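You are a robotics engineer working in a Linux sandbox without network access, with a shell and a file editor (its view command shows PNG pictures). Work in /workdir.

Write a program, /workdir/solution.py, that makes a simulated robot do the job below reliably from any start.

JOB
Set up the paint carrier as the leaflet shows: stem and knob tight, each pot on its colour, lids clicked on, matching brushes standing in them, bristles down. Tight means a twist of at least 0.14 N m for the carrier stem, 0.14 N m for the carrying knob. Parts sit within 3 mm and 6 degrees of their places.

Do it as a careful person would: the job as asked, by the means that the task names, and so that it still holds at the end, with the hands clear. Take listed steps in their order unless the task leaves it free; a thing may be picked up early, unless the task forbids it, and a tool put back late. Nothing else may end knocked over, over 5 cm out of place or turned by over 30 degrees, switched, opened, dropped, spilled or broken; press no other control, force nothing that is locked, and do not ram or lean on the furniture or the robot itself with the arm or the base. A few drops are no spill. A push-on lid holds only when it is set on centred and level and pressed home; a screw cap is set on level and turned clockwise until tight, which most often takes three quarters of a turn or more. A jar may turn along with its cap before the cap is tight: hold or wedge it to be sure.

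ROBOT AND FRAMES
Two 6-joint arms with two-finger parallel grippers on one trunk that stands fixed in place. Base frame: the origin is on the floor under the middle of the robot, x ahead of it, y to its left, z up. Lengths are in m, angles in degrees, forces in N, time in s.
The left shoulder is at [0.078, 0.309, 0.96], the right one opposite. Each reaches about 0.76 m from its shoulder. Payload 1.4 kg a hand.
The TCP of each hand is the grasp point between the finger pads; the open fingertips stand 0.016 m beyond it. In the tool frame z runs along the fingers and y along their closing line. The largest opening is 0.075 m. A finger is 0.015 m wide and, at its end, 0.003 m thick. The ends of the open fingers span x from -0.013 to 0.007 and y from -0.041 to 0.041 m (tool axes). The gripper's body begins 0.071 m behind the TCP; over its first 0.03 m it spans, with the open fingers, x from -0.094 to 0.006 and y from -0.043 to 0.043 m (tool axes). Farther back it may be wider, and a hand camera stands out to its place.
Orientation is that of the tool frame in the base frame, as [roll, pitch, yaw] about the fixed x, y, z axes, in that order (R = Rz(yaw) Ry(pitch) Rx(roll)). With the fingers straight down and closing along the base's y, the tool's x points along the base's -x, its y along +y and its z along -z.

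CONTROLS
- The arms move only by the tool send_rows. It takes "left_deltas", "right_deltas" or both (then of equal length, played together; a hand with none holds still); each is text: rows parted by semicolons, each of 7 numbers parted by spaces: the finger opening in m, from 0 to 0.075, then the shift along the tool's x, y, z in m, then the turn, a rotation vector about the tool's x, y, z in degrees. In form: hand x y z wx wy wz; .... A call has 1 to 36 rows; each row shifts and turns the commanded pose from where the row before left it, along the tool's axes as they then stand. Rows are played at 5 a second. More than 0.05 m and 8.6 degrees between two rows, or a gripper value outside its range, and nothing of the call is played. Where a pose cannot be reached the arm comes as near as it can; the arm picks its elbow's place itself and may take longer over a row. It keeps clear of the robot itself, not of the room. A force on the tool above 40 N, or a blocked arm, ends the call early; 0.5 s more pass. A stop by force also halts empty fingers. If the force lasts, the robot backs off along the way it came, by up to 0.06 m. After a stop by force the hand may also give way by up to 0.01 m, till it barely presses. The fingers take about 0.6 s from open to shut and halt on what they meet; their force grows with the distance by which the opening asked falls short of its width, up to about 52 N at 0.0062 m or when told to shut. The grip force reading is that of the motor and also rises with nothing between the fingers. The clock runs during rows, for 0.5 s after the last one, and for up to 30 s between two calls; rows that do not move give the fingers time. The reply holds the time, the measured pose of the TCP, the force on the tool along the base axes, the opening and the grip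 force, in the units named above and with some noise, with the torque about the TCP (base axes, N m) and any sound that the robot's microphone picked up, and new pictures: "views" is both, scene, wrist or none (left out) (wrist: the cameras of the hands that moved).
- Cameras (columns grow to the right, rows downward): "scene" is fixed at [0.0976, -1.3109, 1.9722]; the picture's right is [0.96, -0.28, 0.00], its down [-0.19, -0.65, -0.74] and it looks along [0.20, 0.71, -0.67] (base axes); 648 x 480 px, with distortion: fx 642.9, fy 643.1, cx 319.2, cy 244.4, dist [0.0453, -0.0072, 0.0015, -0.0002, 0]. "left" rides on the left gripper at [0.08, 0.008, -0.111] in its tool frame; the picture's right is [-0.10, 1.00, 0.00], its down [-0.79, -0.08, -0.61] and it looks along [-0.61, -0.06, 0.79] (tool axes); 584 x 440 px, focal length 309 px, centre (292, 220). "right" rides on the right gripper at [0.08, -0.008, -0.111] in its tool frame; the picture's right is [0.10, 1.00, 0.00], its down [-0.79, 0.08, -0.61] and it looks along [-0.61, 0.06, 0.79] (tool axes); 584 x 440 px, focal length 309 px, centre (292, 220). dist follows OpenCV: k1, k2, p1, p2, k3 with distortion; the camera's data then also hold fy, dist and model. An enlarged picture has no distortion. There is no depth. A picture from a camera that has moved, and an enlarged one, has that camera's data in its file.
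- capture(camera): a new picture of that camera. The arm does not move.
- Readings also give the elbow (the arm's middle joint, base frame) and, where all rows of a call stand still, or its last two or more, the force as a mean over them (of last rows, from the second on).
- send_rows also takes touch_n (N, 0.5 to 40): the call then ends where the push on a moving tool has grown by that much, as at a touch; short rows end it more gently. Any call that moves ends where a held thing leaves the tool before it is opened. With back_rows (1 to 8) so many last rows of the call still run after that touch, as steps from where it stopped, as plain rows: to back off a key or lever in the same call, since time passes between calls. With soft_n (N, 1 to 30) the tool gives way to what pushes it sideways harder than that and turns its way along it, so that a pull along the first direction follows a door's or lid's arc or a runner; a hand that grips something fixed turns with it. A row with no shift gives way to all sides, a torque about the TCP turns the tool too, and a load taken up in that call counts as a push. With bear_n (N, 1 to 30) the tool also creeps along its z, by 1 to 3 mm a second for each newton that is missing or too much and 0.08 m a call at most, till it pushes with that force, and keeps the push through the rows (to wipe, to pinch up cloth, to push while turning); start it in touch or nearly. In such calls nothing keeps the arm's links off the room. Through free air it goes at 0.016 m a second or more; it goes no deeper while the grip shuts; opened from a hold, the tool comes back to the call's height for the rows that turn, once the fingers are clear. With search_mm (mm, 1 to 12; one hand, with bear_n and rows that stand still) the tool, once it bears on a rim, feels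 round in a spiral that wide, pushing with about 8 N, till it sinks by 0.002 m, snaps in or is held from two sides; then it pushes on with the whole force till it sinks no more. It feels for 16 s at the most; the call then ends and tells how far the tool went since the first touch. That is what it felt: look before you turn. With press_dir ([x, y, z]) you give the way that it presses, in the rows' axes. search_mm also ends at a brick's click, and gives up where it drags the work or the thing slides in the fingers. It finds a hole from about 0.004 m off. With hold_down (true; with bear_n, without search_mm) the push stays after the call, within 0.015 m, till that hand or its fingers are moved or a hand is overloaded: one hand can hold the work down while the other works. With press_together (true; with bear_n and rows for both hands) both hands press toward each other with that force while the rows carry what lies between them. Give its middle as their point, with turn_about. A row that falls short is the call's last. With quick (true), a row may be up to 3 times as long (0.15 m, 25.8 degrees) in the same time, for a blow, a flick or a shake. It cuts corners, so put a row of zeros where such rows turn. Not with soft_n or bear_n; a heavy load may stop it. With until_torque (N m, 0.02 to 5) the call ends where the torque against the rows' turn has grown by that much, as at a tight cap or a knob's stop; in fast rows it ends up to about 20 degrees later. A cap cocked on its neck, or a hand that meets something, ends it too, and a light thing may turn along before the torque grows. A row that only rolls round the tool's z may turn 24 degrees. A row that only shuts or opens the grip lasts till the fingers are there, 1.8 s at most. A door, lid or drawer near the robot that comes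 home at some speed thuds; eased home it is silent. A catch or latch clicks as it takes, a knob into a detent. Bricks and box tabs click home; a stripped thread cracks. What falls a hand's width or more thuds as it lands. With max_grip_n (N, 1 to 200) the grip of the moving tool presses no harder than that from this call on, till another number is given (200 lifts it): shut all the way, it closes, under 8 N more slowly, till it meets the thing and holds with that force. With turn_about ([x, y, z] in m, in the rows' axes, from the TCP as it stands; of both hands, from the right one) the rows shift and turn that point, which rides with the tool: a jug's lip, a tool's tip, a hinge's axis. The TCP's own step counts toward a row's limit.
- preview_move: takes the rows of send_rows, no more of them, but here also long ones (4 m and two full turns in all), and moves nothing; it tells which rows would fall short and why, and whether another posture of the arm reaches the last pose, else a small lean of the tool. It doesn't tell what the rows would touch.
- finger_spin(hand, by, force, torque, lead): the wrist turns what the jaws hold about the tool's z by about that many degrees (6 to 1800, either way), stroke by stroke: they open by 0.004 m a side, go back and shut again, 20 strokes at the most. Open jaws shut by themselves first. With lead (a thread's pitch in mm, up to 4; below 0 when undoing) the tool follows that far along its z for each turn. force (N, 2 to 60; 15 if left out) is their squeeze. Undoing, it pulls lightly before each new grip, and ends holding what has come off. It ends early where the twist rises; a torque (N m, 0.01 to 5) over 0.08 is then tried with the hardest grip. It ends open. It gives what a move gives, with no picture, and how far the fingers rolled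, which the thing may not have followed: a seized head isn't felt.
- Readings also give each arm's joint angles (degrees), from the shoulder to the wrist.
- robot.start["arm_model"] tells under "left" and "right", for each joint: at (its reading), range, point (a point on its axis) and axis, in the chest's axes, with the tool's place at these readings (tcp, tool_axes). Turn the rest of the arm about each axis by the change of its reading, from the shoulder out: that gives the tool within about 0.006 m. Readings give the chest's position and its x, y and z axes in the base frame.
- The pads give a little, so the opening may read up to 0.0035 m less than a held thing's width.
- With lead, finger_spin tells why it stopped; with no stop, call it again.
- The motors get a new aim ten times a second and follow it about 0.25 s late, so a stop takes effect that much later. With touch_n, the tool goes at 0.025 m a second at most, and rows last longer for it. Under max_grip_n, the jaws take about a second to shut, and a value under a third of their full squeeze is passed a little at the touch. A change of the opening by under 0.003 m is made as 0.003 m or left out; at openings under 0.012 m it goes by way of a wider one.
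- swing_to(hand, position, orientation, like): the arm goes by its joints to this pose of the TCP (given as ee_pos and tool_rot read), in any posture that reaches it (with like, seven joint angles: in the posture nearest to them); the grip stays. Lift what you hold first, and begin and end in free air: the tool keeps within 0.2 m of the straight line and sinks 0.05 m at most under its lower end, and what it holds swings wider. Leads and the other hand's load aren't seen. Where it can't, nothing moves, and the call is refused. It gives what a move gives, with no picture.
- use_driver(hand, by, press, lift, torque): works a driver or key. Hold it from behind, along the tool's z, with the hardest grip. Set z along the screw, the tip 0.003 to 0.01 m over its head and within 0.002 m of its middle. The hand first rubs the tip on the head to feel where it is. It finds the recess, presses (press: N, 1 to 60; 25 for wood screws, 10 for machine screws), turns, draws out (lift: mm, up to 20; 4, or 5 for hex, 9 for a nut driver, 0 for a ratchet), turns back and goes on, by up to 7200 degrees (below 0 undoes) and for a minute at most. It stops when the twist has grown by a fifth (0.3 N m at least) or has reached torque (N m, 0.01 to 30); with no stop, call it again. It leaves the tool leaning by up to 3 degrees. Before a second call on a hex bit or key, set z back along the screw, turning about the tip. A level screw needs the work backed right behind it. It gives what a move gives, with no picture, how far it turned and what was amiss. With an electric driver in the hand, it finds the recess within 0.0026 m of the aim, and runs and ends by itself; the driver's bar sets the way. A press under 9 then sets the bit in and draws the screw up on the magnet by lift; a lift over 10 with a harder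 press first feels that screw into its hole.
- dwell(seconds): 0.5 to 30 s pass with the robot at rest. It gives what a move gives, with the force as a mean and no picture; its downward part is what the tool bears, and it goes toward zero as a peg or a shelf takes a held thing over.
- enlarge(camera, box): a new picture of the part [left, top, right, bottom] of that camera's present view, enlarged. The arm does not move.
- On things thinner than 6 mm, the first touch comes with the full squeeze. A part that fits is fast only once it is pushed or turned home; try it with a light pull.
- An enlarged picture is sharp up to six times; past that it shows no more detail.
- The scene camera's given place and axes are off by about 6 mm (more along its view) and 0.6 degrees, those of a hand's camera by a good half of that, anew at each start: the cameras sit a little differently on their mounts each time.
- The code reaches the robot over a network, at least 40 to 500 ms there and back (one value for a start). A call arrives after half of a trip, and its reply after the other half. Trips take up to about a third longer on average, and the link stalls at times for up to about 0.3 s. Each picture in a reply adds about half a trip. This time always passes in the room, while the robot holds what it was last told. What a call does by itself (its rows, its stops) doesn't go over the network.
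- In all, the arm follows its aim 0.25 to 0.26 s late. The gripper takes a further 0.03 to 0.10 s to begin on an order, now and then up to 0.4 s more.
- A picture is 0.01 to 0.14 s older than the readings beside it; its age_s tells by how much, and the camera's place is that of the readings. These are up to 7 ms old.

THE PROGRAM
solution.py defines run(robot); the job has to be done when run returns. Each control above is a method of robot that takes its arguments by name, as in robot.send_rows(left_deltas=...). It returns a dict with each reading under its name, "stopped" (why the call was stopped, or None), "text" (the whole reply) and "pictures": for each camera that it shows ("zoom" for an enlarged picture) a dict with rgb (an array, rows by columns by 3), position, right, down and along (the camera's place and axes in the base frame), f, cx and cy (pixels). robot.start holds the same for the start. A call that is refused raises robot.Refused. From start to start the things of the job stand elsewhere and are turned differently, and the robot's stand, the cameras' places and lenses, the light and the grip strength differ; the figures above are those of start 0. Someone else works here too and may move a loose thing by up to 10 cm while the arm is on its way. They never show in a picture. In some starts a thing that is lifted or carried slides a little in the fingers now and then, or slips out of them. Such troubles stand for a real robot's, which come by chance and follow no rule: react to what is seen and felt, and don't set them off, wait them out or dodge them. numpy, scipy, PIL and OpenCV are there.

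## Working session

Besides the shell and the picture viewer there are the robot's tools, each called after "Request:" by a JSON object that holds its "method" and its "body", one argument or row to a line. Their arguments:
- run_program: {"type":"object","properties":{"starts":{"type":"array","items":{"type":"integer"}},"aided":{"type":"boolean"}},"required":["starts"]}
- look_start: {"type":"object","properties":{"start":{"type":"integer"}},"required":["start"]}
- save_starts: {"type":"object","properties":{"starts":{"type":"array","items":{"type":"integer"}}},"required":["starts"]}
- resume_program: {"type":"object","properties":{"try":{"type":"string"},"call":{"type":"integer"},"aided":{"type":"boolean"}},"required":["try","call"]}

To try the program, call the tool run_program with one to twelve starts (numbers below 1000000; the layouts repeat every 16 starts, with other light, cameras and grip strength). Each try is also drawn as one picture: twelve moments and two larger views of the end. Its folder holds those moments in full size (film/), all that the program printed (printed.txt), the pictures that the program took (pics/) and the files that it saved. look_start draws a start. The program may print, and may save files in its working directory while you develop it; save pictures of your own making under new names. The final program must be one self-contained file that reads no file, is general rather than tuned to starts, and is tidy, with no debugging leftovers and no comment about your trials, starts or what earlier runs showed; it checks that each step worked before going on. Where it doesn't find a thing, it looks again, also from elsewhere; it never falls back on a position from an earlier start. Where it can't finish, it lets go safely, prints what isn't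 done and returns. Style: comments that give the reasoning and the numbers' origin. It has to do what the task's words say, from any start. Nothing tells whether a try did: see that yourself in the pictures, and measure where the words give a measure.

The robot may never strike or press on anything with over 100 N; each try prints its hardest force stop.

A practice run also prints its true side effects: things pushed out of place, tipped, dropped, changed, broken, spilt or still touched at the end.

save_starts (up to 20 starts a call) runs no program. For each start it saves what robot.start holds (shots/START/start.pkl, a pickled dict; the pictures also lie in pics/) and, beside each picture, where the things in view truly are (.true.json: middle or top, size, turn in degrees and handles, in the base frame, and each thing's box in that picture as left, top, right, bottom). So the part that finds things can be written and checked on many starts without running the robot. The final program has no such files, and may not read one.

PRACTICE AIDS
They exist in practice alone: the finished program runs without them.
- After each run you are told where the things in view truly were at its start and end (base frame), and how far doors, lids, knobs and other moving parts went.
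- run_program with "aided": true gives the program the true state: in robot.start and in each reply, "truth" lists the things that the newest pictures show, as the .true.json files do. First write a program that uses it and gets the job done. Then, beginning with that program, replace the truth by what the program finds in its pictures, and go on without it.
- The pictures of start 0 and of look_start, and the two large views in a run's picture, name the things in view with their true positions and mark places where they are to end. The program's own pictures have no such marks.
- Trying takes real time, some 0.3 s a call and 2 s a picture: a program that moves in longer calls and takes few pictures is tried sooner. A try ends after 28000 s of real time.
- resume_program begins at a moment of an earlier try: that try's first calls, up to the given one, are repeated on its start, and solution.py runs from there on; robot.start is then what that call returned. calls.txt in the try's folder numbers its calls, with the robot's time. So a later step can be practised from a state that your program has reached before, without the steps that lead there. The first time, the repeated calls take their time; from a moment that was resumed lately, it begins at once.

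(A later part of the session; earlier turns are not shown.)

```bash
cd /workdir; cat dev/src/00_head.py dev/src/05_trace.py dev/src/10_geometry.py dev/src/20_vision.py
```

```text
"""Sets up the paint carrier in the leaflet's order: stem, knob, pots, lids, brushes.

The arms' readings are off by more than the parts' clearances, so everything is steered by the
hand cameras.  The outline of each part is fitted to the pictures, and one filter learns from
these fits both where the parts are and how each arm errs.  work() then repeats one cycle: choose
the next step from what is believed, do it, and check it by sight, touch or sound.  A step that
does not work out raises a Setback; the hands are freed and the step is planned anew.
"""

def trace(*a): pass
import collections
import itertools

import cv2
import numpy as np
from scipy.linalg import block_diag
from scipy.optimize import linear_sum_assignment
from scipy.spatial.distance import cdist
from scipy.spatial.transform import Rotation

MM = 0.001
DEG = np.pi / 180
UP = np.array([0.0, 0.0, 1.0])


# ======================================================================================
# Poses.  A pose is a 4 x 4 matrix, a twist is (rotation vector, shift).  Most helpers
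# also take stacks of them.
# ======================================================================================

def shift(vector):
    vector = np.asarray(vector, float)
    pose = np.tile(np.eye(4), vector.shape[:-1] + (1, 1))
    pose[..., :3, 3] = vector
    return pose


def turn(axis, angle):
    """Rotation about the axis 'x', 'y' or 'z'."""
    angle = np.asarray(angle, float)
    i, j = {"x": (1, 2), "y": (2, 0), "z": (0, 1)}[axis]
    pose = np.tile(np.eye(4), angle.shape + (1, 1))
    pose[..., i, i] = pose[..., j, j] = np.cos(angle)
    pose[..., j, i] = np.sin(angle)
    pose[..., i, j] = -np.sin(angle)
    return pose


inverse = np.linalg.inv


def place_of(pose):
    return pose[..., :3, 3]


def length(vector):
    return np.sqrt(np.sum(np.square(vector), axis=-1))


def unit(vector):
    return vector / np.maximum(length(vector), 1e-12)[..., None]


def wrap(angle):
    return (angle + np.pi) % (2 * np.pi) - np.pi


def heading(vector):
    return np.arctan2(vector[..., 1], vector[..., 0])


def apply(pose, points):
    """Points (n x 3) of the pose's own frame, in the outer frame."""
    return points @ np.swapaxes(pose[..., :3, :3], -1, -2) + pose[..., None, :3, 3]


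def raised(pose, height):
    return shift(np.multiply.outer(height, UP)) @ pose


def nudge(pose, twist):
    """The pose turned about its own origin and shifted, both in the outer axes."""
    twist = np.asarray(twist, float)
    out = shift(place_of(pose) + twist[..., 3:])
    out[..., :3, :3] = Rotation.from_rotvec(twist[..., :3]).as_matrix() @ pose[..., :3, :3]
    return out


def difference(goal, pose):
    """The twist that nudges pose onto goal."""
    spin = Rotation.from_matrix(goal[..., :3, :3] @ np.swapaxes(pose[..., :3, :3], -1, -2))
    return np.concatenate([spin.as_rotvec(), place_of(goal) - place_of(pose)], axis=-1)


def lever(offset):
    """Matrix that carries a twist over to a point at this offset on the same body."""
    out = np.eye(6)
    out[3:, :3] = np.cross(offset, np.eye(3))
    return out


def tilt_of(pose):
    return np.arccos(np.clip(pose[2, 2], -1, 1))


def aligned(pose, axis):
    """The pose turned the shortest way till its z lies along axis."""
    cross = np.cross(pose[:3, 2], axis)
    angle = np.arctan2(length(cross), pose[:3, 2] @ axis)
    return nudge(pose, np.r_[unit(cross) * angle, 0, 0, 0])


def tool_pose(position, yaw, lean):
    """Tool with a level closing line that faces yaw (camera behind) and leans forward."""
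    return shift(position) @ turn("z", yaw) @ turn("y", np.pi - np.asarray(lean))


def circle(radius, height, count):
    angle = np.arange(count) * 2 * np.pi / count
    return np.c_[radius * np.cos(angle), radius * np.sin(angle), np.full(count, height)]


def corners(low, high):
    return np.array(list(itertools.product(*zip(low, high))), float)


# ======================================================================================
# The robot's build.  Link lengths and ranges are those of robot.start["arm_model"], put
# in closed form; the hand's outline is measured in enlarged pictures of it.
# ======================================================================================

SIDES = {"left": 1, "right": -1}
SHOULDER_OUT, UPPER_ARM, WRIST_LINK = 0.020, 0.264, 0.074
FOREARM = np.array([-0.060, 0.0, 0.245])
WRIST_TO_TCP = np.array([0.044, 0.0, 0.1663])
# The elbow is straight at 14 degrees; near that, forces reckoned from the motors mean nothing.
JOINT_LOW = np.array([-148, -88, 27, -88, 2, -118]) * DEG
JOINT_HIGH = np.array([173, 118, 175, 88, 178, 118]) * DEG

# A finger from tip to root: tool z, tool x of its front edge, thickness.
FINGER = np.array([[16, -6, 3], [0, -19, 6], [-20, -35, 11], [-42, -56, 19], [-52, -75, 24],
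                   [-58, -96, 24], [-70, -96, 24]]) * MM
FINGER_BACK = 0.007
WIDE_OPEN = 0.075
BAR_POSE, BAR_SIZE = shift([0.0, 0.0, 0.845]), (0.32, 0.92, 0.07)


def shoulder(sign):
    return np.array([0.06, 0.3 * sign, 0.96])


def link_frames(sign, joints):
    """Frames after each of the six joints, and that of the tool."""
    q = np.moveaxis(joints, -1, 0)
    steps = [shift(shoulder(sign)) @ turn("z", -sign * q[0]),
             shift([SHOULDER_OUT, 0, 0]) @ turn("y", q[1]),
             shift([0, 0, UPPER_ARM]) @ turn("y", q[2]),
             shift(FOREARM) @ turn("y", q[3]),
             shift([0, 0, WRIST_LINK]) @ turn("x", -sign * (q[4] - np.pi / 2)),
             turn("z", -sign * q[5]),
             shift(WRIST_TO_TCP)]
    return list(itertools.accumulate(steps, np.matmul))


def forward(sign, joints):
    return link_frames(sign, joints)[-1]


def joints_for(sign, pose):
    """Joint angles (elbow up) for a tool pose.  Out of reach, the elbow leaves its range."""
    wrist = place_of(pose) - pose[..., :3, :3] @ WRIST_TO_TCP - shoulder(sign)
    swing = heading(wrist)
    axes = turn("z", -swing) @ pose
    pitch = np.arctan2(axes[..., 0, 2], axes[..., 2, 2]) % (2 * np.pi)
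    sideways = np.arcsin(np.clip(axes[..., 1, 2], -1, 1))
    roll = np.arctan2(axes[..., 1, 0], axes[..., 1, 1])
    out = length(wrist[..., :2]) - SHOULDER_OUT - WRIST_LINK * np.sin(pitch)
    high = wrist[..., 2] - WRIST_LINK * np.cos(pitch)
    fore = length(FOREARM)
    cosine = (out ** 2 + high ** 2 - UPPER_ARM ** 2 - fore ** 2) / (2 * UPPER_ARM * fore)
    bend = np.arccos(np.clip(cosine, -1, 1))
    upper = np.arctan2(out, high) - np.arctan2(fore * np.sin(bend), UPPER_ARM + fore * np.cos(bend))
    elbow = bend + np.arctan2(-FOREARM[0], FOREARM[2])
    return np.stack([-sign * swing, upper, elbow, pitch - upper - elbow,
                     np.pi / 2 + sign * sideways, -sign * roll], axis=-1)


def joint_room(joints):
    """The least angle that any joint has left to its end."""
    return np.minimum(joints - JOINT_LOW, JOINT_HIGH - joints).min(axis=-1)


def joint_axes(sign, joints):
    """A point on each joint's axis, the axis, and the tool's pose."""
    frames = link_frames(sign, joints)
    columns = zip(frames, (2, 1, 1, 1, 0, 2), (-sign, 1, 1, 1, -sign, -sign))
    axes = np.array([frame[:3, column] * way for frame, column, way in columns])
    return place_of(np.array(frames[:6])), axes, frames[6]


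def weight_torques(sign, joints):
    """Rough torques of the arm's own weight; only their pattern matters, for the sag."""
    at, axes, tool = joint_axes(sign, joints)
    torques = np.zeros(6)
    for centre, kilograms, carriers in (((at[1] + at[2]) / 2, 1.5, 2), ((at[2] + at[3]) / 2, 1.0, 3),
                                        (at[4], 0.5, 4), (at[4] + 0.06 * tool[:3, 2], 1.1, 5)):
        moments = np.cross(centre - at[:carriers], -9.81 * kilograms * UP)
        torques[:carriers] += np.sum(axes[:carriers] * moments, axis=1)
    return torques


def finger_section(z):
    """Front edge and thickness of a finger at this tool z."""
    return [np.interp(-z, -FINGER[:, 0], FINGER[:, column]) for column in (1, 2)]


def hand_balls(sign, opening):
    """The hand as balls (x, y, z, radius) in the tool frame: fingers, body, camera."""
    balls = []
    for z in np.array([14.5, 8, 1, -7, -16, -26, -37, -49, -62]) * MM:
        front, thick = finger_section(z)
        count = 2 + int((FINGER_BACK - front - thick) / max(0.8 * thick, 0.008))
        for x in np.linspace(FINGER_BACK - 0.4 * thick, front + 0.5 * thick, count):
            balls += [(x, way * (opening + thick) / 2, z, thick / 2) for way in (1, -1)]
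    balls += [(x, y, -0.079, 0.011) for x in np.linspace(-0.086, -0.002, 5)
              for y in np.linspace(-0.035, 0.035, 5)]
    balls += [(-0.044, 0, z, 0.032) for z in (-0.11, -0.135, -0.16, -0.185)]
    balls += [(x, 0.008 * sign, -0.122, 0.009) for x in (0.0, 0.02, 0.04, 0.06)]
    balls += [(-0.080, 0, -0.098, 0.018), (0.087, 0.009 * sign, -0.120, 0.018)]
    return np.array(balls)


def link_balls(sign, joints):
    """Centres and radii of balls round the upper arm, forearm and wrist motors."""
    frames = link_frames(sign, joints)
    centres = [apply(frames[1], np.linspace([0, 0, 0.04], [0, 0, UPPER_ARM], 5)),
               apply(frames[2], np.linspace([FOREARM[0], 0, 0], FOREARM, 6)),
               apply(frames[3], np.array([[-0.045, 0, 0.04], [-0.045, 0, WRIST_LINK],
                                          [-0.075, 0, WRIST_LINK]]))]
    return np.concatenate(centres, axis=-2), np.full(14, 0.04)


def hand_blocks(opening):
    """Convex pieces of the hand (corner points, tool frame) that its own camera sees."""
    blocks = [corners([-0.094, -0.045, -0.087], [0.007, 0.045, -0.066])]
    for way, pair in itertools.product((1, -1), zip(FINGER, FINGER[1:])):
        blocks.append(np.vstack([corners([front, way * opening / 2, z],
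                                         [FINGER_BACK, way * (opening / 2 + thick), z])
                                 for z, front, thick in pair]))
    return blocks


# ======================================================================================
# The kit.  Every part is a solid of revolution; its frame sits at the middle of its
# foot (a brush: at the tip of the bristles) with z along the axis.  Sizes are in mm and
# come from outlines fitted to enlarged pictures of the parts.
# ======================================================================================

# Colour classes.  The paints are in the order of the wells, anticlockwise from above.
RED, YELLOW, GREEN, BLUE, PURPLE, ORANGE, WOOD, WHITE, TRAY, OTHER, GREY = range(11)
# Which classes pass for which colour.  Metal, or white in the shade, may be any grey.
PASSES = np.eye(11, dtype=bool)
PASSES[GREY, [WHITE, TRAY, OTHER]] = True
PAINTS = (RED, YELLOW, GREEN, BLUE, PURPLE)
PAINT_NAMES = dict(zip(PAINTS, ("red", "yellow", "green", "blue", "purple")))

# Convex bodies as rings (radius, height).
PROFILES = {
    "base": [(102.3, 0), (104, 1.7), (104, 27), (103, 28)],
    "stem": [(12.5, 0), (14, 1.5), (14, 83), (13, 84)],
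    "knob": [(11, 0), (14.5, 0.9), (17.4, 3.5), (19.4, 7.5), (20, 12), (20, 20), (19.3, 24),
             (17.1, 27.5), (13.8, 29.9), (10, 30.6)],
    "pot": [(23.6, 0), (24, 0.4), (24, 52.8), (23.3, 54)],
    "lid": [(27.3, 0), (27.3, 15.2), (26.5, 16)],
    "brush": [(3, 0), (4.5, 4), (5, 10), (5.3, 33.5), (5.4, 100), (4.8, 132), (3.4, 135), (0.5, 136)],
}
PROFILES = {kind: np.array(rings, float) * MM for kind, rings in PROFILES.items()}
BASE_TOP, WELL_FLOOR, WELL_CIRCLE = 0.028, 0.012, 0.068
WELL_MOUTH = (0.0247, 0.0270)
WELL_SPOT = (0.0169, 0.0122)
POT_MOUTH = (0.0225, 0.054)
LID_HOLE = (0.0063, 0.0105)
STUD = (0.004, 0.014)
UNDERSIDE_RINGS = {"stem": [0.0047], "knob": [0.0047], "pot": [0.0228], "lid": [0.0271, 0.025, 0.0078, 0.0063]}
FERRULE = (0.016, 0.035)
LID_SEAT, POT_FLOOR = 0.041, 0.004
TRAY_FLOOR, TRAY_RIM = 0.004, 0.010
LEAFLET_SIZE = (0.425, 0.31, 0.08)      # an A3 sheet and the prop behind it
REST_STATIONS, REST_SIZE = (0.038, 0.108), (0.008, 0.022, 0.040)


def well_centre(paint):
    angle = paint * 2 * np.pi / len(PAINTS)
    return WELL_CIRCLE * np.array([np.cos(angle), np.sin(angle), 0.0])


class Part:
    """One part of the kit and what is believed about it."""

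    def __init__(self, kind, colour):
        self.kind, self.colour = kind, colour
        self.radius, self.height = PROFILES[kind].max(axis=0)
        self.well = colour if colour in PAINTS else None
        self.state = "lost"     # lost, loose, held or fitted
        self.pose = None        # loose: in the world; held: in the hand's camera; fitted: in the base
        self.misses = 0         # pictures in a row that should have shown it and did not
        self.fast = False       # screwed tight, clicked on, or in a seat that needs neither
        self.searches = 0       # how often it had to be looked for
        self.tried = []         # the arms and grips that have been chosen for it

    def __str__(self):
        return f"{PAINT_NAMES[self.colour]} {self.kind}" if self.colour in PAINTS else self.kind

    def seat(self, well=None):
        """Where the leaflet has this part, in the base's frame."""
        if self.kind in ("stem", "knob"):
            return shift(UP * (BASE_TOP + (self.kind == "knob") * PROFILES["stem"][-1, 1]))
        height = WELL_FLOOR + {"pot": 0.0, "lid": LID_SEAT, "brush": POT_FLOOR}[self.kind]
        return shift(well_centre(self.well if well is None else well) + height * UP)

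    def solids(self, pose):
        out = [Cylinder(pose, self.radius, self.height)]
        if self.kind in ("base", "stem"):
            out.append(Cylinder(pose @ shift(UP * self.height), *STUD))
        return out

    def middle(self, pose):
        return place_of(pose) + pose[..., :3, 2] * self.height / 2

    def skin(self, pose):
        """Points on the part's surface, about 0.012 m apart."""
        heights = np.linspace(0, self.height, 2 + int(self.height / 0.012))
        return apply(pose, np.vstack([circle(self.radius, z, 4 + int(self.radius / 0.0025)) for z in heights]))

    def balls(self, pose):
        points = self.skin(pose)
        return np.c_[points, np.zeros(len(points))]


class Cylinder:
    def __init__(self, pose, radius, height):
        self.into = inverse(pose @ shift(UP * height / 2))
        self.radius, self.half = radius, height / 2

    def distance(self, points):
        p = apply(self.into, points)
        side, end = np.hypot(p[..., 0], p[..., 1]) - self.radius, np.abs(p[..., 2]) - self.half
        return np.hypot(np.maximum(side, 0), np.maximum(end, 0)) + np.minimum(np.maximum(side, end), 0)

    def hides(self, eye, points):
        """Which sight lines from the eye to the points pass through it (or within 1.5 mm)."""
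        start = apply(self.into, eye[None])[0]
        way = apply(self.into, points) - start + 1e-9
        square = way[:, 0] ** 2 + way[:, 1] ** 2
        nearest = -(way[:, :2] @ start[:2]) / square
        chord = nearest ** 2 - (start[:2] @ start[:2] - (self.radius + 0.0015) ** 2) / square
        half_chord = np.sqrt(np.maximum(chord, 0))
< truncated lines 358-400 >
... grey, which takes out the
    camera's cast well enough to tell the bright neutral pixels from the pale blue trays."""
    body = np.median(rgb[385:430, 150:400].reshape(-1, 3), axis=0) + 1.0
    small = cv2.resize(rgb, None, fx=0.25, fy=0.25, interpolation=cv2.INTER_AREA).reshape(-1, 3)
    ratio = small / body
    neutral = (ratio.max(axis=1) > 1.6) & (np.ptp(ratio, axis=1) < 0.14 * ratio.max(axis=1))
    white = np.median(small[neutral], axis=0) if neutral.mean() > 0.03 else body * [1.02, 1, 0.95]
    return white / white[1]


def classify(rgb):
    """Colour class of each pixel of a balanced picture (the table at 0.7).  The limits lie
    in the gaps between the kit's clusters of hue and saturation."""
    hue, saturation, value = cv2.split(cv2.cvtColor(rgb, cv2.COLOR_RGB2HSV))
    label = np.full(hue.shape, OTHER, np.uint8)
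    label[(saturation < 0.15) & (value > 0.33)] = WHITE
    for colour, low, high, least, darkest in (
            (TRAY, 185, 226, 0.15, 0.25), (WOOD, 18, 50, 0.17, 0.2), (RED, -20, 10, 0.35, 0.08),
            (ORANGE, 10, 23, 0.45, 0.2), (ORANGE, 10, 30, 0.63, 0.2), (YELLOW, 41, 65, 0.42, 0.2),
            (YELLOW, 33, 65, 0.65, 0.08), (GREEN, 95, 165, 0.3, 0.06), (BLUE, 216, 244, 0.46, 0.08),
            (BLUE, 224, 244, 0.25, 0.2), (PURPLE, 250, 300, 0.3, 0.08)):
        label[((hue - low) % 360 < high - low) & (saturation > least) & (value > darkest)] = colour
    return label


class Picture:
    """A hand camera's picture, balanced and classified, with the hand masked out."""

    def __init__(self, shot, white, tool_in_camera, opening):
        self.f = shot["f"]
        self.centre = np.array([shot["cx"], shot["cy"]]) - 0.5
        self.rgb = cv2.GaussianBlur((shot["rgb"] * (0.7 / white)).astype(np.float32), (0, 0), 0.8)
        self.label = classify(self.rgb)
        blocks = [apply(tool_in_camera, block) for block in hand_blocks(opening)]
        self.above_palm, self.free = self.outside(blocks[:1]), self.outside(blocks)

    def outside(self, blocks):
        """Mask of the pixels that miss these convex blocks, by 1.5 mm at the fingertips."""
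        mask = np.ones(self.label.shape, np.uint8)
        for block in blocks:
            cv2.fillConvexPoly(mask, cv2.convexHull(self.project(block).astype(np.int32)), 0)
        rim = 2 * int(round(self.f / 100)) + 1
        return cv2.erode(mask, np.ones((rim, rim), np.uint8), borderValue=0)

    def grey(self):
        return np.clip(230 * self.rgb.mean(axis=2), 0, 255).astype(np.uint8)

    def project(self, points):
        """Pixels of points given in the camera's frame."""
        return self.centre + self.f * points[..., :2] / np.maximum(points[..., 2:], 0.005)

    def rays(self, pixels):
        slopes = (np.asarray(pixels, float) - self.centre) / self.f
        return np.concatenate([slopes, np.ones(slopes.shape[:-1] + (1,))], axis=-1)

    @staticmethod
    def at(image, pixels):
        columns = np.clip(np.rint(pixels[..., 0]), 0, image.shape[1] - 1).astype(int)
        return image[np.clip(np.rint(pixels[..., 1]), 0, image.shape[0] - 1).astype(int), columns]


class Outline:
    """The contours of a rigid group of parts, as points that a picture can be asked about.

    members: (part, its pose in the group's frame).  in_the_way: solids in the camera's frame.
    The camera looks in between the fingers, so these hide nothing of a part that they hold."""

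    def __init__(self, members, in_the_way, held=False):
        self.members, self.in_the_way, self.held = members, in_the_way, held

    @staticmethod
    def silhouette(rings, pose, colour, spacing):
        """Points on the silhouette of a convex body, spacing (an angle) apart."""
        cloud = apply(pose, np.vstack([circle(radius, height, 72) for radius, height in rings]))
        facing = aligned(np.eye(4), unit(cloud.mean(axis=0)))[:3, :3]
        seen = cloud @ facing
        flat = seen[:, :2] / np.maximum(seen[:, 2:], 0.005)
        hull = cv2.convexHull((1000 * flat).astype(np.float32), returnPoints=False)[:, 0]
        loop = cloud[np.r_[hull, hull[0]]]
        along = np.r_[0, np.cumsum(length(np.diff(unit(loop), axis=0)))]
        stations = np.linspace(0, along[-1], int(np.clip(along[-1] / spacing, 16, 200)), endpoint=False)
        points, ahead = (np.column_stack([np.interp(s, along, column) for column in loop.T])
                         for s in (stations, stations + 1e-4))
        outward = np.cross(ahead - points, points)
        outward *= np.sign(outward @ -cloud.mean(axis=0))[:, None]
        return points, outward, np.full(len(points), colour)

    @staticmethod
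    def rim(size, pose, colour, colour_inside, spacing, mouth=None):
        """Points on a circular edge that faces the camera, as far as they show through mouth."""
        eye = place_of(inverse(pose))
        count = int(np.clip(2 * np.pi * size[0] / length(eye) / spacing, 10, 90))
        points = circle(*size, count)
        shown = np.full(count, eye[2] - size[1] > 0.15 * length(eye))
        if mouth is not None:
            passing = points + (eye - points) * (mouth[1] - size[1]) / (eye[2] - size[1])
            shown &= length(passing[:, :2]) < mouth[0] - 0.002
        tangents = np.cross(UP, points[shown]) @ pose[:3, :3].T
        points = apply(pose, points[shown])
        outward = np.cross(points, tangents) * (1 if colour_inside else -1)
        return points, outward, np.full(len(points), colour)

    def curves(self, part, pose, spacing):
        points, outward, colour = self.silhouette(PROFILES[part.kind], pose, part.colour, spacing)
        if part.kind == "brush":
            # The bristles have the colour of wood; the shiny ferrule has none of its own.
            section = np.searchsorted(FERRULE, apply(inverse(pose), points)[:, 2])
            colour[section == 0] = WOOD
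            points, outward, colour = points[section != 1], outward[section != 1], colour[section != 1]
        yield points, outward, colour
        if part.kind == "base":
            filled = {other.well for other, _ in self.members}
            for paint in set(PAINTS) - filled:
                well = pose @ shift(well_centre(paint))
                yield self.rim(WELL_MOUTH, well, WOOD, False, spacing)
                yield self.rim(WELL_SPOT, well, paint, True, spacing, WELL_MOUTH)
        elif part.kind == "pot":
            yield self.rim(POT_MOUTH, pose, part.colour, True, spacing)
        elif part.kind == "lid":
            yield self.rim(LID_HOLE, pose, WHITE, False, spacing, (0.018, part.height))

    def points(self, picture, pose):
        """Visible contour points (camera frame), their normals in the picture, the colour on
        their inner side, and the share of the contour that is visible."""
        placed = [(part, pose @ local) for part, local in self.members]
        solids = [(part, solid) for part, at in placed for solid in part.solids(at)]
        shown = picture.above_palm if self.held else picture.free
        found, total = [], 0
        for part, at in placed:
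            points, outward, colour = map(np.concatenate, zip(*self.curves(part, at, 4.0 / picture.f)))
            total += len(points)
            keep = np.flatnonzero((points[:, 2] > 0.02) & (picture.at(shown, picture.project(points)) > 0))
            for solid in self.in_the_way + [solid for owner, solid in solids if owner is not part]:
                keep = keep[~solid.hides(np.zeros(3), points[keep])]
            found.append((points[keep], outward[keep], colour[keep]))
        points, outward, colour = map(np.concatenate, zip(*found))
        return points, unit(outward[:, :2]), colour, len(points) / total

    def slide(self, picture, pose, spread):
        """Rough fit: slides the outline over the picture to where the colours agree best.
        spread is the covariance of the pose.  Gives the agreement (0 to 1) and the new pose."""
        points, normal, colour, _ = self.points(picture, pose)
        if len(points) < 8:
            return 0.0, pose
        every = 1 + len(points) // 160
        points, normal, colour = points[::every], normal[::every], colour[::every]
        moves = pixel_motion(picture, np.tile(points.mean(axis=0), (2, 1)), np.eye(2), pose)
        doubt = moves @ spread @ moves.T + 0.5 * np.eye(2)
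        reach = np.clip(3 * np.sqrt(np.diag(doubt)), 3, 110)
        step = max(1.0, reach.max() / 18)
        axes = [step * np.arange(-(r // step), r // step + 1) for r in reach]
        offsets = np.stack(np.meshgrid(*axes), axis=-1).reshape(-1, 2)
        pixels = picture.project(points) + offsets[:, None]
        sides = np.array([pixels + way * (1.5 + step / 2) * normal for way in (-1, 1)])
        inner, outer = PASSES[colour, picture.at(picture.label, sides)]
        # In front of its own colour, a part shows only by its brightness.
        contrast = np.ptp(picture.at(picture.rgb[..., 1], sides), axis=0)
        agreement = np.mean(inner * np.where(outer, np.clip(8 * contrast, 0.3, 0.6), 1.0), axis=1)
        best = np.argmax(agreement - 0.003 * np.sum(offsets @ inverse(doubt) * offsets, axis=1))
        return agreement[best], nudge(pose, spread @ moves.T @ np.linalg.solve(doubt, offsets[best]))

    def fit(self, pictures, guess, spread):
        """The match of the outline to the edges of all pictures, or None."""
        _, pose = self.slide(pictures[0], guess, spread)
        if length(place_of(pose) - place_of(guess)) > 0.004:
            _, pose = self.slide(pictures[0], pose, spread / 9)
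        return self.refine(pictures, pose, guess, spread, (6.0, 4.0, 2.5, 2.0))

    def refine(self, pictures, pose, guess, spread, reaches):
        """Fine fit in rounds, each of which seeks the edges within so many pixels."""
        stiffness = inverse(spread)
        for reach in reaches:
            rows, gaps, scale, total = [], [], [], 0
            for picture in pictures:
                points, normal, colour, _ = self.points(picture, pose)
                if len(points):
                    zoom = np.sqrt(picture.f / pictures[0].f)
                    gap, valid = self.edges(picture, picture.project(points), normal, colour, reach, zoom)
                    rows.append(pixel_motion(picture, points, normal, pose)[valid])
                    gaps.append(gap[valid])
                    scale.append(np.full(valid.sum(), zoom * reach / 3.5))
                    total += len(points)
            if sum(map(len, gaps)) < 8:
                return None
            rows, gaps, scale = map(np.concatenate, (rows, gaps, scale))
            twist, pull = np.zeros(6), stiffness @ difference(guess, pose)
            for softness in (3, 1.5, 1, 1):
                # Cauchy weights; an edge point is good to about 0.6 px, neighbours not independent.
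                weight = 1 / (1 + ((gaps - rows @ twist) / (softness * scale)) ** 2) / 0.6 ** 2
                information = (rows.T * weight) @ rows
                twist = np.linalg.solve(information + stiffness, (rows.T * weight) @ gaps + pull)
            pose, left = nudge(pose, twist), gaps - rows @ twist
        return Match(pose, information, (rows.T * weight) @ left, np.sum(np.abs(left) < 2 * scale) / total, total)

    def edges(self, picture, pixels, normal, colour, reach, zoom):
        """Distance along each normal to the nearest clear edge with the right colour inside.
        An enlarged picture is probed in steps that are zoom times as long."""
        offsets = 0.5 * np.arange(-int(2 * reach) - 6, int(2 * reach) + 7)
        probes = (pixels[:, None] + zoom * normal[:, None] * offsets[:, None]).astype(np.float32)
        rgb = cv2.remap(picture.rgb, probes[..., 0], probes[..., 1], cv2.INTER_CUBIC,
                        borderMode=cv2.BORDER_REPLICATE)
        contrast = length(np.gradient(rgb, 0.5, axis=1))
        label = picture.at(picture.label, probes)
        # A held part mirrors the dark hand.
        own = PASSES[colour[:, None], label] | self.held & (label == OTHER)
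        before, here, after = contrast[:, 5:-7], contrast[:, 6:-6], contrast[:, 7:-5]
        score = np.sqrt(np.minimum(here, 0.15)) * np.exp(-0.5 * (offsets[6:-6] / reach) ** 2)
        score *= (here >= before) & (here > after) & (here > 0.015 * zoom) & (own[:, :-12] | own[:, 2:-10])
        score *= np.where(label[:, 11:-1] == colour[:, None], 0.45, 1.0)
        index = np.arange(len(pixels)), score.argmax(axis=1)
        bend = np.minimum(before[index] - 2 * here[index] + after[index], -1e-9)
        gap = offsets[6 + index[1]] + 0.25 * np.clip((before[index] - after[index]) / bend, -1, 1)
        return zoom * gap, score[index] > 0


class StrayOutline(Outline):
    """The outline of a part that may lie anyhow, with the marks that tell its two ends apart."""

    def curves(self, part, pose, spacing):
        curves = list(super().curves(part, pose, spacing))
        curves += [self.rim((radius, 0.0), pose @ turn("x", np.pi), part.colour, False, spacing)
                   for radius in UNDERSIDE_RINGS.get(part.kind, ())]
        if part.kind == "stem":
            stud = self.silhouette([(STUD[0], part.height), (STUD[0], part.height + STUD[1])], pose, GREY, spacing)
            shown = ~part.solids(pose)[0].hides(np.zeros(3), stud[0])
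            curves.append([column[shown] for column in stud])
        return [(points, outward, np.where(colour == WHITE, GREY, colour)) for points, outward, colour in curves]


class Match:
    """A fitted pose (camera frame), what the edges alone say about a twist of it (information
    and gradient), the share of the outline's points that lie on an edge, and their count."""

    def __init__(self, pose, information, gradient, support, count):
        self.pose, self.information, self.gradient = pose, information, gradient
        self.support, self.count = support, count

    def shared_errors(self, part, focal):
        """Covariance of the errors that all edge points have in common.  Sheen (0.1 mm) and blur
        (0.2 px) change the seeming size, and so the depth; the round knob hardly shows its tilt."""
        sight = part.middle(self.pose)
        depth = sight * (0.002 + (0.1 * MM + 0.2 * length(sight) / focal) / max(part.radius, 0.025))
        tilt = {"base": 0.2, "knob": 4.0}.get(part.kind, 0.7) * DEG
        to_foot = lever(place_of(self.pose) - sight)
        return to_foot @ block_diag(np.eye(3) * tilt ** 2,
                                    np.eye(3) * (0.0012 * length(sight)) ** 2 + np.outer(depth, depth)) @ to_foot.T


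def best_of(matches):
    return max(filter(None, matches), key=lambda match: match.support, default=None)


def pixel_motion(picture, points, directions, pose):
    """How far each point's pixel moves along its direction for a twist of the pose."""
    slope = np.c_[directions, -np.sum(directions * points[:, :2], axis=1) / points[:, 2]]
    slope *= picture.f / points[:, 2:]
    return np.c_[np.cross(points - place_of(pose), slope), slope]
```

```bash
cd /workdir; sed -n 105,155p dev/src/20_vision.py; cat dev/src/30_world.py dev/src/35_ground.py
```

```text
        nearest = -(way[:, :2] @ start[:2]) / square
        chord = nearest ** 2 - (start[:2] @ start[:2] - (self.radius + 0.0015) ** 2) / square
        half_chord = np.sqrt(np.maximum(chord, 0))
        ends = (np.array([[-self.half], [self.half]]) - start[2]) / way[:, 2]
        enter = np.maximum(np.maximum(nearest - half_chord, ends.min(axis=0)), 0)
        leave = np.minimum(np.minimum(nearest + half_chord, ends.max(axis=0)), 0.997)
        return enter < leave


class Box:
    def __init__(self, pose, size):
        self.into, self.half = inverse(pose), np.asarray(size) / 2

    def distance(self, points):
        out = np.abs(apply(self.into, points)) - self.half
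        return length(np.maximum(out, 0)) + np.minimum(out.max(axis=-1), 0)

    def hides(self, eye, points):
        start = apply(self.into, eye[None])[0]
        way = apply(self.into, points) - start + 1e-9
        ends = np.array([(-self.half - start) / way, (self.half - start) / way])
        return np.maximum(ends.min(axis=0).max(axis=1), 0) < np.minimum(ends.max(axis=0).min(axis=1), 1)


class Balls:
    def __init__(self, centres, radii):
        self.centres, self.radii = centres, radii

    def distance(self, points):
        gaps = cdist(points.reshape(-1, 3), self.centres) - self.radii
        return gaps.min(axis=1).reshape(points.shape[:-1])

    def hides(self, eye, points):
        ways, centres = points - eye, self.centres - eye
        share = np.clip(ways @ centres.T / np.sum(ways ** 2, axis=1)[:, None], 0, 1)
        return np.any(length(share[..., None] * ways[:, None] - centres) < self.radii, axis=1)


# ======================================================================================
# Vision.  A part is measured by laying its predicted outline on the edges in a picture.
# ======================================================================================

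def colour_cast(rgb):
    """The table's colour in a whole hand-camera picture, scaled to a green of 1.

    The gripper's body fills the lower edge and is neutral grey, which takes out the
    camera's cast well enough to tell the bright neutral pixels from the pale blue trays."""
    body = np.median(rgb[385:430, 150:400].reshape(-1, 3), axis=0) + 1.0
    small = cv2.resize(rgb, None, fx=0.25, fy=0.25, interpolation=cv2.INTER_AREA).reshape(-1, 3)
    ratio = small / body
    neutral = (ratio.max(axis=1) > 1.6) & (np.ptp(ratio, axis=1) < 0.14 * ratio.max(axis=1))


# ======================================================================================
# What is where.  The arms' readings are off by millimetres and degrees, so one Kalman
# filter holds both the errors of the two arms and the places of the parts, and every
# picture refines both.  Its frame is the base frame, lifted so that the table is z = 0.
# ======================================================================================

USUAL_TABLE_HEIGHT = 0.74       # first guess only: the filter measures the height
SIGHT = 0.5                     # farther off, a brush is under 7 pixels wide

# The unknowns of one arm: joint zeros, sag (per N m, joints 2 to 5), scale of the gear
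# play, twist of the arm's foot, twist of the camera on its mount, and a leftover twist
# of the tool that is drawn anew for each picture.  Means and spreads come from fitting
# this model to views of the carrier base, widened to cover the errors in the data sheet.
ZERO, SAG, PLAY, FOOT, MOUNT, LEFTOVER = (slice(a, b) for a, b in
                                          ((0, 6), (6, 10), (10, 11), (11, 17), (17, 23), (23, 29)))
ARM_MEAN = np.r_[np.zeros(6), np.array([0.04, -0.03, 0.28, 0.1]) * DEG, 1.0, np.zeros(18)]
ARM_SPREAD = np.r_[np.array([0.4, 0.4, 0.4, 2.5, 2.5, 2.5, 0.03, 0.05, 0.15, 0.4]) * DEG, 0.25,
                   [0.6 * DEG] * 3, [9 * MM] * 3, [0.25 * DEG] * 3, [2.2 * MM] * 3,
                   [0.15 * DEG] * 3, [0.7 * MM] * 3]
PLAY_BY_TRAVEL = np.array([0.12, 0.04, 0.0, 0.01, 0.055, 0.04]) * DEG
PLAY_BY_WEIGHT = np.array([0.0, 0.0, 0.0, 0.15, 0.12, 0.0]) * DEG


def level_spread(xy, z=0.0, yaw=0.0, tilt=0.0):
    """Covariance of a twist from standard deviations."""
    return np.diag(np.square([tilt, tilt, yaw, xy, xy, z]))


def into_axes(pose, spread):
    """A twist's covariance, from outer axes into those of the pose."""
    both = block_diag(pose[:3, :3], pose[:3, :3])
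    return both.T @ spread @ both


class World:
    def __init__(self):
        self.base, self.stem, self.knob = Part("base", WOOD), Part("stem", WOOD), Part("knob", ORANGE)
        self.pots = [Part("pot", paint) for paint in PAINTS]
        self.lids = [Part("lid", WHITE) for _ in PAINTS]
        self.brushes = [Part("brush", paint) for paint in PAINTS]
        self.parts = [self.base, self.stem, self.knob] + self.pots + self.lids + self.brushes
        self.sought = {self.base}       # if one of these is missing, each picture is searched for it
        self.surveyed = self.inspected = False
        self.arms, self.ground = [], Ground()
        # The bar that carries the two arms; the leaflet and the brush rests join it once seen.
        self.fixtures = [Box(raised(BAR_POSE, -USUAL_TABLE_HEIGHT), BAR_SIZE)]
        size = len(ARM_MEAN)
        self.slot = {side: slice(i * size, (i + 1) * size) for i, side in enumerate(SIDES)}
        self.slot.update({part: slice(2 * size + 6 * i, 2 * size + 6 * i + 6)
                          for i, part in enumerate(self.parts)})
        self.errors = {side: ARM_MEAN.copy() for side in SIDES}
        self.spread = np.diag(np.r_[ARM_SPREAD, ARM_SPREAD, np.zeros(6 * len(self.parts))] ** 2)
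        heights = [FOOT.stop - 1, size + FOOT.stop - 1]
        self.spread[np.ix_(heights, heights)] += 0.02 ** 2

    # ---- the parts -------------------------------------------------------------------

    def fitted(self):
        return [part for part in self.parts if part.state == "fitted"]

    def members(self, part):
        """What is rigidly joined to this part.  The brushes stand loosely, so they never are."""
        riders = [rider for rider in self.fitted() if part is self.base and rider.fast and rider.kind != "brush"]
        return [(part, np.eye(4))] + [(rider, rider.pose) for rider in riders]

    def pose_of(self, part):
        return self.base.pose @ part.pose if part.state == "fitted" else part.pose

    def seat_of(self, part):
        return self.base.pose @ part.seat()

    def solids(self, without=(), frame=np.eye(4)):
        """All parts that are not in a hand.  A lost part counts where it was last seen."""
        return [solid for part in self.parts
                if part.pose is not None and part.state != "held" and part not in without
                for solid in part.solids(inverse(frame) @ self.pose_of(part))]

    def loosen(self, part, xy, yaw):
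        """Note that a part may have been pushed about."""
        self.spread[self.slot[part], self.slot[part]] += level_spread(xy, yaw=yaw)

    def put(self, part, pose, spread):
        """Start afresh on a loose part."""
        slot = self.slot[part]
        self.spread[slot, :] = self.spread[:, slot] = 0.0
        self.spread[slot, slot] = spread
        part.state, part.pose, part.misses, part.fast = "loose", pose, 0, False

    def lose(self, part, pose):
        """Note that a part is somewhere near this pose, and no longer sure to be the right way up."""
        part.state, part.pose = "lost", pose
        self.sought.discard(part)

    # ---- the filter ------------------------------------------------------------------

    def begin_picture(self, arm):
        """Forget the last picture's leftover twist, and let the arm's model drift a little,
        as it fits only locally."""
        slot = self.slot[arm.side]
        fresh = slice(slot.start + LEFTOVER.start, slot.stop)
        self.spread[fresh, :] = self.spread[:, fresh] = 0.0
        self.errors[arm.side][LEFTOVER] = 0.0
        drift = np.zeros(len(ARM_MEAN))
        drift[FOOT], drift[LEFTOVER] = [0.01 * DEG] * 3 + [0.08 * MM] * 3, ARM_SPREAD[LEFTOVER]
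        self.spread[slot, slot] += np.diag(drift ** 2)

    def sensitivity(self, arm, part):
        """How the part's pose in the camera changes with each unknown of the filter."""
        errors, step = self.errors[arm.side], 1e-5
        camera = arm.camera()
        moves = difference(arm.camera(errors + step * np.eye(len(errors))), camera).T / step
        out = np.zeros((6, len(self.spread)))
        out[:, self.slot[arm.side]] = -lever(place_of(part.pose) - place_of(camera)) @ moves
        out[:, self.slot[part]] = np.eye(6)
        return block_diag(camera[:3, :3], camera[:3, :3]).T @ out

    def absorb(self, arm, part, match):
        """Kalman update with a fitted outline."""
        strength, directions = np.linalg.eigh(match.information)
        root = np.sqrt(np.maximum(strength, 1.0))
        rows = root[:, None] * directions.T
        surprise = (directions.T @ match.gradient / root
                    - rows @ difference(inverse(arm.camera()) @ part.pose, match.pose))
        noise = rows @ match.shared_errors(part, arm.focal) @ rows.T + np.eye(6)
        return self.update(rows @ self.sensitivity(arm, part), surprise, noise)

    def ground_part(self, part):
        """Kalman update with the fact that a loose part rests on the table or on a tray."""
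        lowest = part.skin(part.pose)[:, 2].min()
        floor = min(self.ground.height(part.middle(part.pose)), TRAY_FLOOR)
        link = np.eye(len(self.spread))[[self.slot[part].stop - 1]]
        if abs(floor - lowest) < 0.7 * TRAY_FLOOR:
            self.update(link, np.array([floor - lowest]), np.array([[(0.3 * MM) ** 2]]))

    def update(self, link, surprise, noise):
        """False, and no change, if the measurement is too surprising."""
        expected = inverse(link @ self.spread @ link.T + noise)
        if surprise @ expected @ surprise > 12 + 3 * len(surprise):
            return False
        gain = self.spread @ link.T @ expected
        change = gain @ surprise
        self.spread -= gain @ link @ self.spread
        self.spread = (self.spread + self.spread.T) / 2
        for side in SIDES:
            self.errors[side] += change[self.slot[side]]
        for part in self.parts:
            if part.state == "loose":
                part.pose = nudge(part.pose, change[self.slot[part]])
        return True

    # ---- pictures --------------------------------------------------------------------

    def outline(self, arm, members):
        """The outline of these parts, with all that may stand between them and this camera."""
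        camera, own = arm.camera(), [part for part, _ in members]
        in_the_way = self.solids(own, camera) + [other.body(camera) for other in self.arms if other is not arm]
        if arm.holding is not None:
            in_the_way += arm.holding.solids(arm.holding.pose)
        orderly = own[0] in self.sought or own[0].state == "fitted"
        return (Outline if orderly else StrayOutline)(members, in_the_way)

    def observe(self, arm, pictures):
        """Take in the pictures from one camera pose.  Gives the parts that they confirm."""
        self.begin_picture(arm)
        eye = place_of(arm.camera())
        loose = sorted((part for part in self.parts if part.state == "loose"),
                       key=lambda part: length(place_of(part.pose) - eye) - part.radius)
        seen = [part for part in loose if self.track(arm, pictures, part)]
        seen += [arm.holding] if arm.holding is not None and self.check_load(arm, pictures) else []
        return seen + [part for part in self.parts if part in self.sought and part not in seen
                       and (part.state == "lost" or part.state == "loose" and part.misses)
                       and self.discover(arm, pictures[0], part)]

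    def check_load(self, arm, pictures):
        """Measure how the held part lies in the fingers.  Between two flat pads it can slide
        along them and swivel about the closing line, and hardly move otherwise.  It counts as
        having slid only if its outline fits clearly better elsewhere."""
        part, tool = arm.holding, inverse(arm.mount())
        outline = Outline([(part, np.eye(4))], self.solids(frame=arm.camera()), held=True)

        def spread_for(slide):
            spread = np.diag(np.square([0.7 * DEG, slide * DEG / MM, 0.7 * DEG, slide, min(slide, 1.5 * MM), slide]))
            to_foot = lever(place_of(part.pose) - place_of(tool))
            return to_foot @ into_axes(arm.mount(), spread) @ to_foot.T

        spread = spread_for(arm.load_doubt)
        match = outline.refine(pictures, part.pose, part.pose, spread, (2 + 2 * arm.load_doubt / MM, 2.5, 2.0))
        to_beat = max(match.support + 0.1, 0.8) if match and match.support > 0.6 else 0.65
        for swivel in (0, 10, -10, 20, -20, 30, -30) if to_beat < 0.9 else ():
            rival = outline.fit(pictures, tool @ turn("y", swivel * DEG) @ arm.mount() @ part.pose, spread_for(5 * MM))
            if rival and rival.support > to_beat:
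                match, spread, to_beat = rival, spread_for(8 * MM), rival.support + 0.03
        if match is None or match.support < 0.5:
            return False
        gain = spread @ inverse(spread + match.shared_errors(part, arm.focal))
        change = gain @ difference(match.pose, part.pose)
        trace("load", "%.2f" % match.support, *((change / np.repeat([DEG, MM], 3),) if length(change[3:]) > MM else ()))
        part.pose, arm.load_doubt = nudge(part.pose, change), 0.3 * MM
        return True

    def track(self, arm, pictures, part):
        """Measure a loose part where it is expected; count a miss if it is not there."""
        camera = arm.camera()
        guess = inverse(camera) @ part.pose
        outline = self.outline(arm, self.members(part))
        points, _, _, shown = outline.points(pictures[0], guess)
        least_points, least_share = (50, 0.05) if part is self.base else (16, 0.45)
        if len(points) < least_points or shown < least_share or length(place_of(guess)) - part.radius > SIGHT:
            return False
        link = self.sensitivity(arm, part)
        spread = 2 * link @ self.spread @ link.T + level_spread(1.5 * MM, 1.5 * MM, 1.5 * DEG, 1.5 * DEG)
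        # Only the base shows its yaw, and a fit catches a yaw that is off by a few degrees at most.
        steps = int(2 * np.sqrt(np.diag(self.spread)[self.slot[part]][2]) / (5 * DEG)) * (part is self.base)
        match = best_of(outline.fit(pictures, guess @ turn("z", 5 * DEG * step), spread)
                        for step in range(-steps, steps + 1))
        if match and match.support > 0.55:
            for _ in range(2):
                if self.absorb(arm, part, match):
                    part.misses = 0
                    return True
                self.loosen(part, 0.01, 10 * DEG)
        part.misses += 1
        return False

    def discover(self, arm, picture, part):
        """Search the whole picture for a part."""
        camera = arm.camera()
        outline = self.outline(arm, self.members(part))
        blind = np.sqrt(np.diag(self.spread)[self.slot[arm.side]][FOOT][-1])
        spread = into_axes(camera, level_spread(0.004 + 0.15 * part.radius, 0.002 + blind, 6 * DEG,
                                                1.5 * DEG + 2 * blind))
        slid = sorted((outline.slide(picture, inverse(camera) @ pose, spread)
                       for pose in self.guesses(camera, picture, part)), key=lambda item: -item[0])
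        matches = [outline.fit([picture], pose, spread) for agreement, pose in slid[:3] if agreement > 0.25]
        match = best_of(match for match in matches if match and self.convincing(outline, picture, part, match)
                        and self.vacant(part, camera @ match.pose))
        if match is None:
            return False
        before = part.state, part.pose, part.misses, self.spread.copy()
        self.put(part, resting(part, camera @ match.pose),
                 level_spread(0.03, 0.0 if part is self.base else 0.003, 20 * DEG))
        if self.absorb(arm, part, match):
            return True
        part.state, part.pose, part.misses, self.spread = before
        return False

    @staticmethod
    def convincing(outline, picture, part, match):
        points, _, colour, shown = outline.points(picture, match.pose)
        if part.kind == "base":
            return match.support > 0.65 and shown > 0.3 and len(set(colour) & set(PAINTS)) >= 2
        return match.support > 0.72 and shown > 0.65 and len(points) >= 16

    def others(self, part):
        """The solids that a sighting of this part must not be explained by."""
        return self.fixtures + self.solids([other for other in self.parts if other.state == "lost"]
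                                           + [member for member, _ in self.members(part)])

    def vacant(self, part, pose):
        middle = part.middle(pose)[None]
        return all(solid.distance(middle)[0] > min(part.radius, part.height / 2) / 2 for solid in self.others(part))

    def guesses(self, camera, picture, part):
        """Resting poses that could explain the patches of the part's colour."""
        known = self.others(part)
        eye = place_of(camera)
        for pixels in patches(picture, part):
            rays = picture.rays(pixels) @ camera[:3, :3].T
            if rays[:, 2].max() > -0.1:
                continue
            middle = {"base": BASE_TOP, "brush": 0.014}.get(part.kind, part.height / 2 + 0.003)
            points = eye + rays * ((middle - eye[2]) / rays[:, 2:])
            centre = np.median(points, axis=0)
            area = len(pixels) * (apply(inverse(camera), centre[None])[0, 2] / picture.f) ** 2
            if not (0.3 < area / (2 * part.radius * max(part.height, part.radius)) < 5
                    and centre[0] > 0.1 and length(centre - eye) - part.radius < SIGHT):
                continue
            if part is not self.base and any(solid.hides(eye, centre[None])[0] for solid in known):
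                continue
            if part is self.base:
                yield from shift(centre - middle * UP) @ turn("z", np.arange(0, 360, 12) * DEG)
            elif part.kind == "brush":
                along = heading(np.linalg.svd(points - centre, full_matrices=False)[2][0])
                for yaw in (along, along + np.pi):
                    yield shift(centre) @ turn("z", yaw) @ turn("y", np.pi / 2) @ shift(-0.085 * UP)
            else:
                yield shift(centre - part.height / 2 * UP)


def patches(picture, part):
    """Pixels of each connected patch that could be this part."""
    mask = ((picture.label == part.colour) & (picture.free > 0)).astype(np.uint8)
    mask = cv2.morphologyEx(mask, cv2.MORPH_OPEN, np.ones((3, 3), np.uint8))
    count, index, stats, _ = cv2.connectedComponentsWithStats(mask, connectivity=4)
    for i in range(1, count):
        if stats[i, cv2.CC_STAT_AREA] > 80:
            yield np.argwhere(index == i)[:, ::-1]


def resting(part, pose):
    """The nearest pose in which the part rests on the table or on a tray."""
    if part.kind == "brush":
        pose = aligned(pose, unit(pose[:3, 2] * [1, 1, 0]))
        pose[2, 3] = 0.016
    else:
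        pose = aligned(pose, UP)
        pose[2, 3] = 0.0 if part.kind == "base" else 0.003
    return pose


class Ground:
    """A map of the table top in 5 mm cells: bare table, tray floors and tray rims."""

    CELL, CORNER, SHAPE = 0.005, np.array([0.05, -0.85]), (180, 340)

    def __init__(self):
        index = np.indices(self.SHAPE).reshape(2, -1).T
        self.points = np.c_[self.CORNER + self.CELL * index, np.full(len(index), TRAY_FLOOR)]
        self.votes = np.zeros(len(index))               # for tray, less those against
        self.heights = np.full(self.SHAPE, TRAY_RIM)    # unmapped ground may be a rim
        self.even = np.zeros(self.SHAPE)                # radius of level ground round each cell

    def cell(self, points):
        index = np.rint((points[..., :2] - self.CORNER) / self.CELL).astype(int)
        return tuple(np.moveaxis(np.clip(index, 0, np.array(self.SHAPE) - 1), -1, 0))

    def height(self, points):
        return self.heights[self.cell(points)]

    def add(self, picture, camera, solids):
        """Count the colour of each cell that the picture shows from nearby."""
        seen = apply(inverse(camera), self.points)
        pixels = picture.project(seen)
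        keep = np.flatnonzero((seen[:, 2] > 0.05) & (length(seen) < 0.55) & (picture.at(picture.free, pixels) > 0))
        for solid in solids:
            keep = keep[~solid.hides(place_of(camera), self.points[keep])]
        label = picture.at(picture.label, pixels[keep])
        self.votes[keep] += 1.0 * (label == TRAY) - 1.0 * (label == WHITE)

    def finish(self, footprints):
        """Draw the map.  footprints are points on the parts' feet: a tray is a patch of its
        colour that reaches to some, and since the table is convex, all between is on it."""
        under = self.cell(footprints)
        mask = cv2.morphologyEx((self.votes > 0).reshape(self.SHAPE).astype(np.uint8), cv2.MORPH_OPEN,
                                np.ones((5, 5), np.uint8))
        count, patch = cv2.connectedComponents(cv2.dilate(mask, np.ones((5, 5), np.uint8)))
        support = [np.transpose(under)[:, ::-1]]
        self.heights[:] = 0.0
        for number in set(patch[under]) - {0}:
            cells = np.argwhere((patch == number) & (mask > 0))[:, ::-1]
            if len(cells) * self.CELL ** 2 > 0.02:
                support.append(np.rint(cv2.boxPoints(cv2.minAreaRect(cells))).astype(np.int32))
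                cv2.fillConvexPoly(self.heights, support[-1], TRAY_FLOOR)
                cv2.polylines(self.heights, support[-1:], True, TRAY_RIM, 3)
        level = np.zeros(self.SHAPE, np.uint8)
        cv2.fillConvexPoly(level, cv2.convexHull(np.vstack(support).astype(np.int32)), 1)
        level[self.heights == TRAY_RIM] = 0
        self.even = self.CELL * cv2.distanceTransform(level, cv2.DIST_L2, 5)


def printed_points(views):
    """Points of the room, by crossing the sight lines of features that two views share."""
    sift, sights = cv2.SIFT_create(contrastThreshold=0.02), []
    for picture, camera in views:
        features, looks = sift.detectAndCompute(picture.grey(), picture.free)
        if len(features) > 1:
            rays = unit(picture.rays([feature.pt for feature in features])) @ camera[:3, :3].T
            sights.append((place_of(camera), rays, looks))
    points = []
    for (eye, rays, looks), (other_eye, other_rays, other_looks) in itertools.combinations(sights, 2):
        for best, second in cv2.BFMatcher().knnMatch(looks, other_looks, k=2):
            ray, other_ray = rays[best.queryIdx], other_rays[best.trainIdx]
            if best.distance < 0.75 * second.distance and ray @ other_ray < np.cos(6 * DEG):
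                far, other_far = np.linalg.lstsq(np.c_[ray, -other_ray], other_eye - eye, rcond=None)[0]
                if min(far, other_far) > 0.18 and length(eye + far * ray - other_eye - other_far * other_ray) < 0.004:
                    points.append(eye + far * ray)
    return np.reshape(points, (-1, 3))


def sheet_through(points):
    """The leaflet as a box round the steep plane that holds most of the points, or None."""
    if len(points) < 20:
        return None
    trios = points[np.random.default_rng(0).integers(len(points), size=(400, 3))]
    normals = unit(np.cross(trios[:, 1] - trios[:, 0], trios[:, 2] - trios[:, 0]))
    near = np.abs(np.sum((points - trios[:, :1]) * normals[:, None], axis=2)) < 0.008
    points = points[near[np.argmax(near.sum(axis=1) * (length(normals[:, :2]) > 0.5))]]
    if len(points) < 20:
        return None
    normal = np.linalg.svd(points - points.mean(axis=0), full_matrices=False)[2][2]
    normal *= np.sign(normal[0])
    level = unit(np.cross(UP, normal))
    pose = np.eye(4)
    pose[:3, :3] = np.c_[level, np.cross(normal, level), normal]
    middle = np.percentile(points @ pose[:3, :3], [1, 99], axis=0).mean(axis=0)
    middle[1] = LEAFLET_SIZE[1] / 2 - middle[2] * pose[2, 2] / pose[2, 1]     # it stands on the table
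    return Box(pose @ shift(middle + LEAFLET_SIZE[2] / 2 * UP), LEAFLET_SIZE)
```

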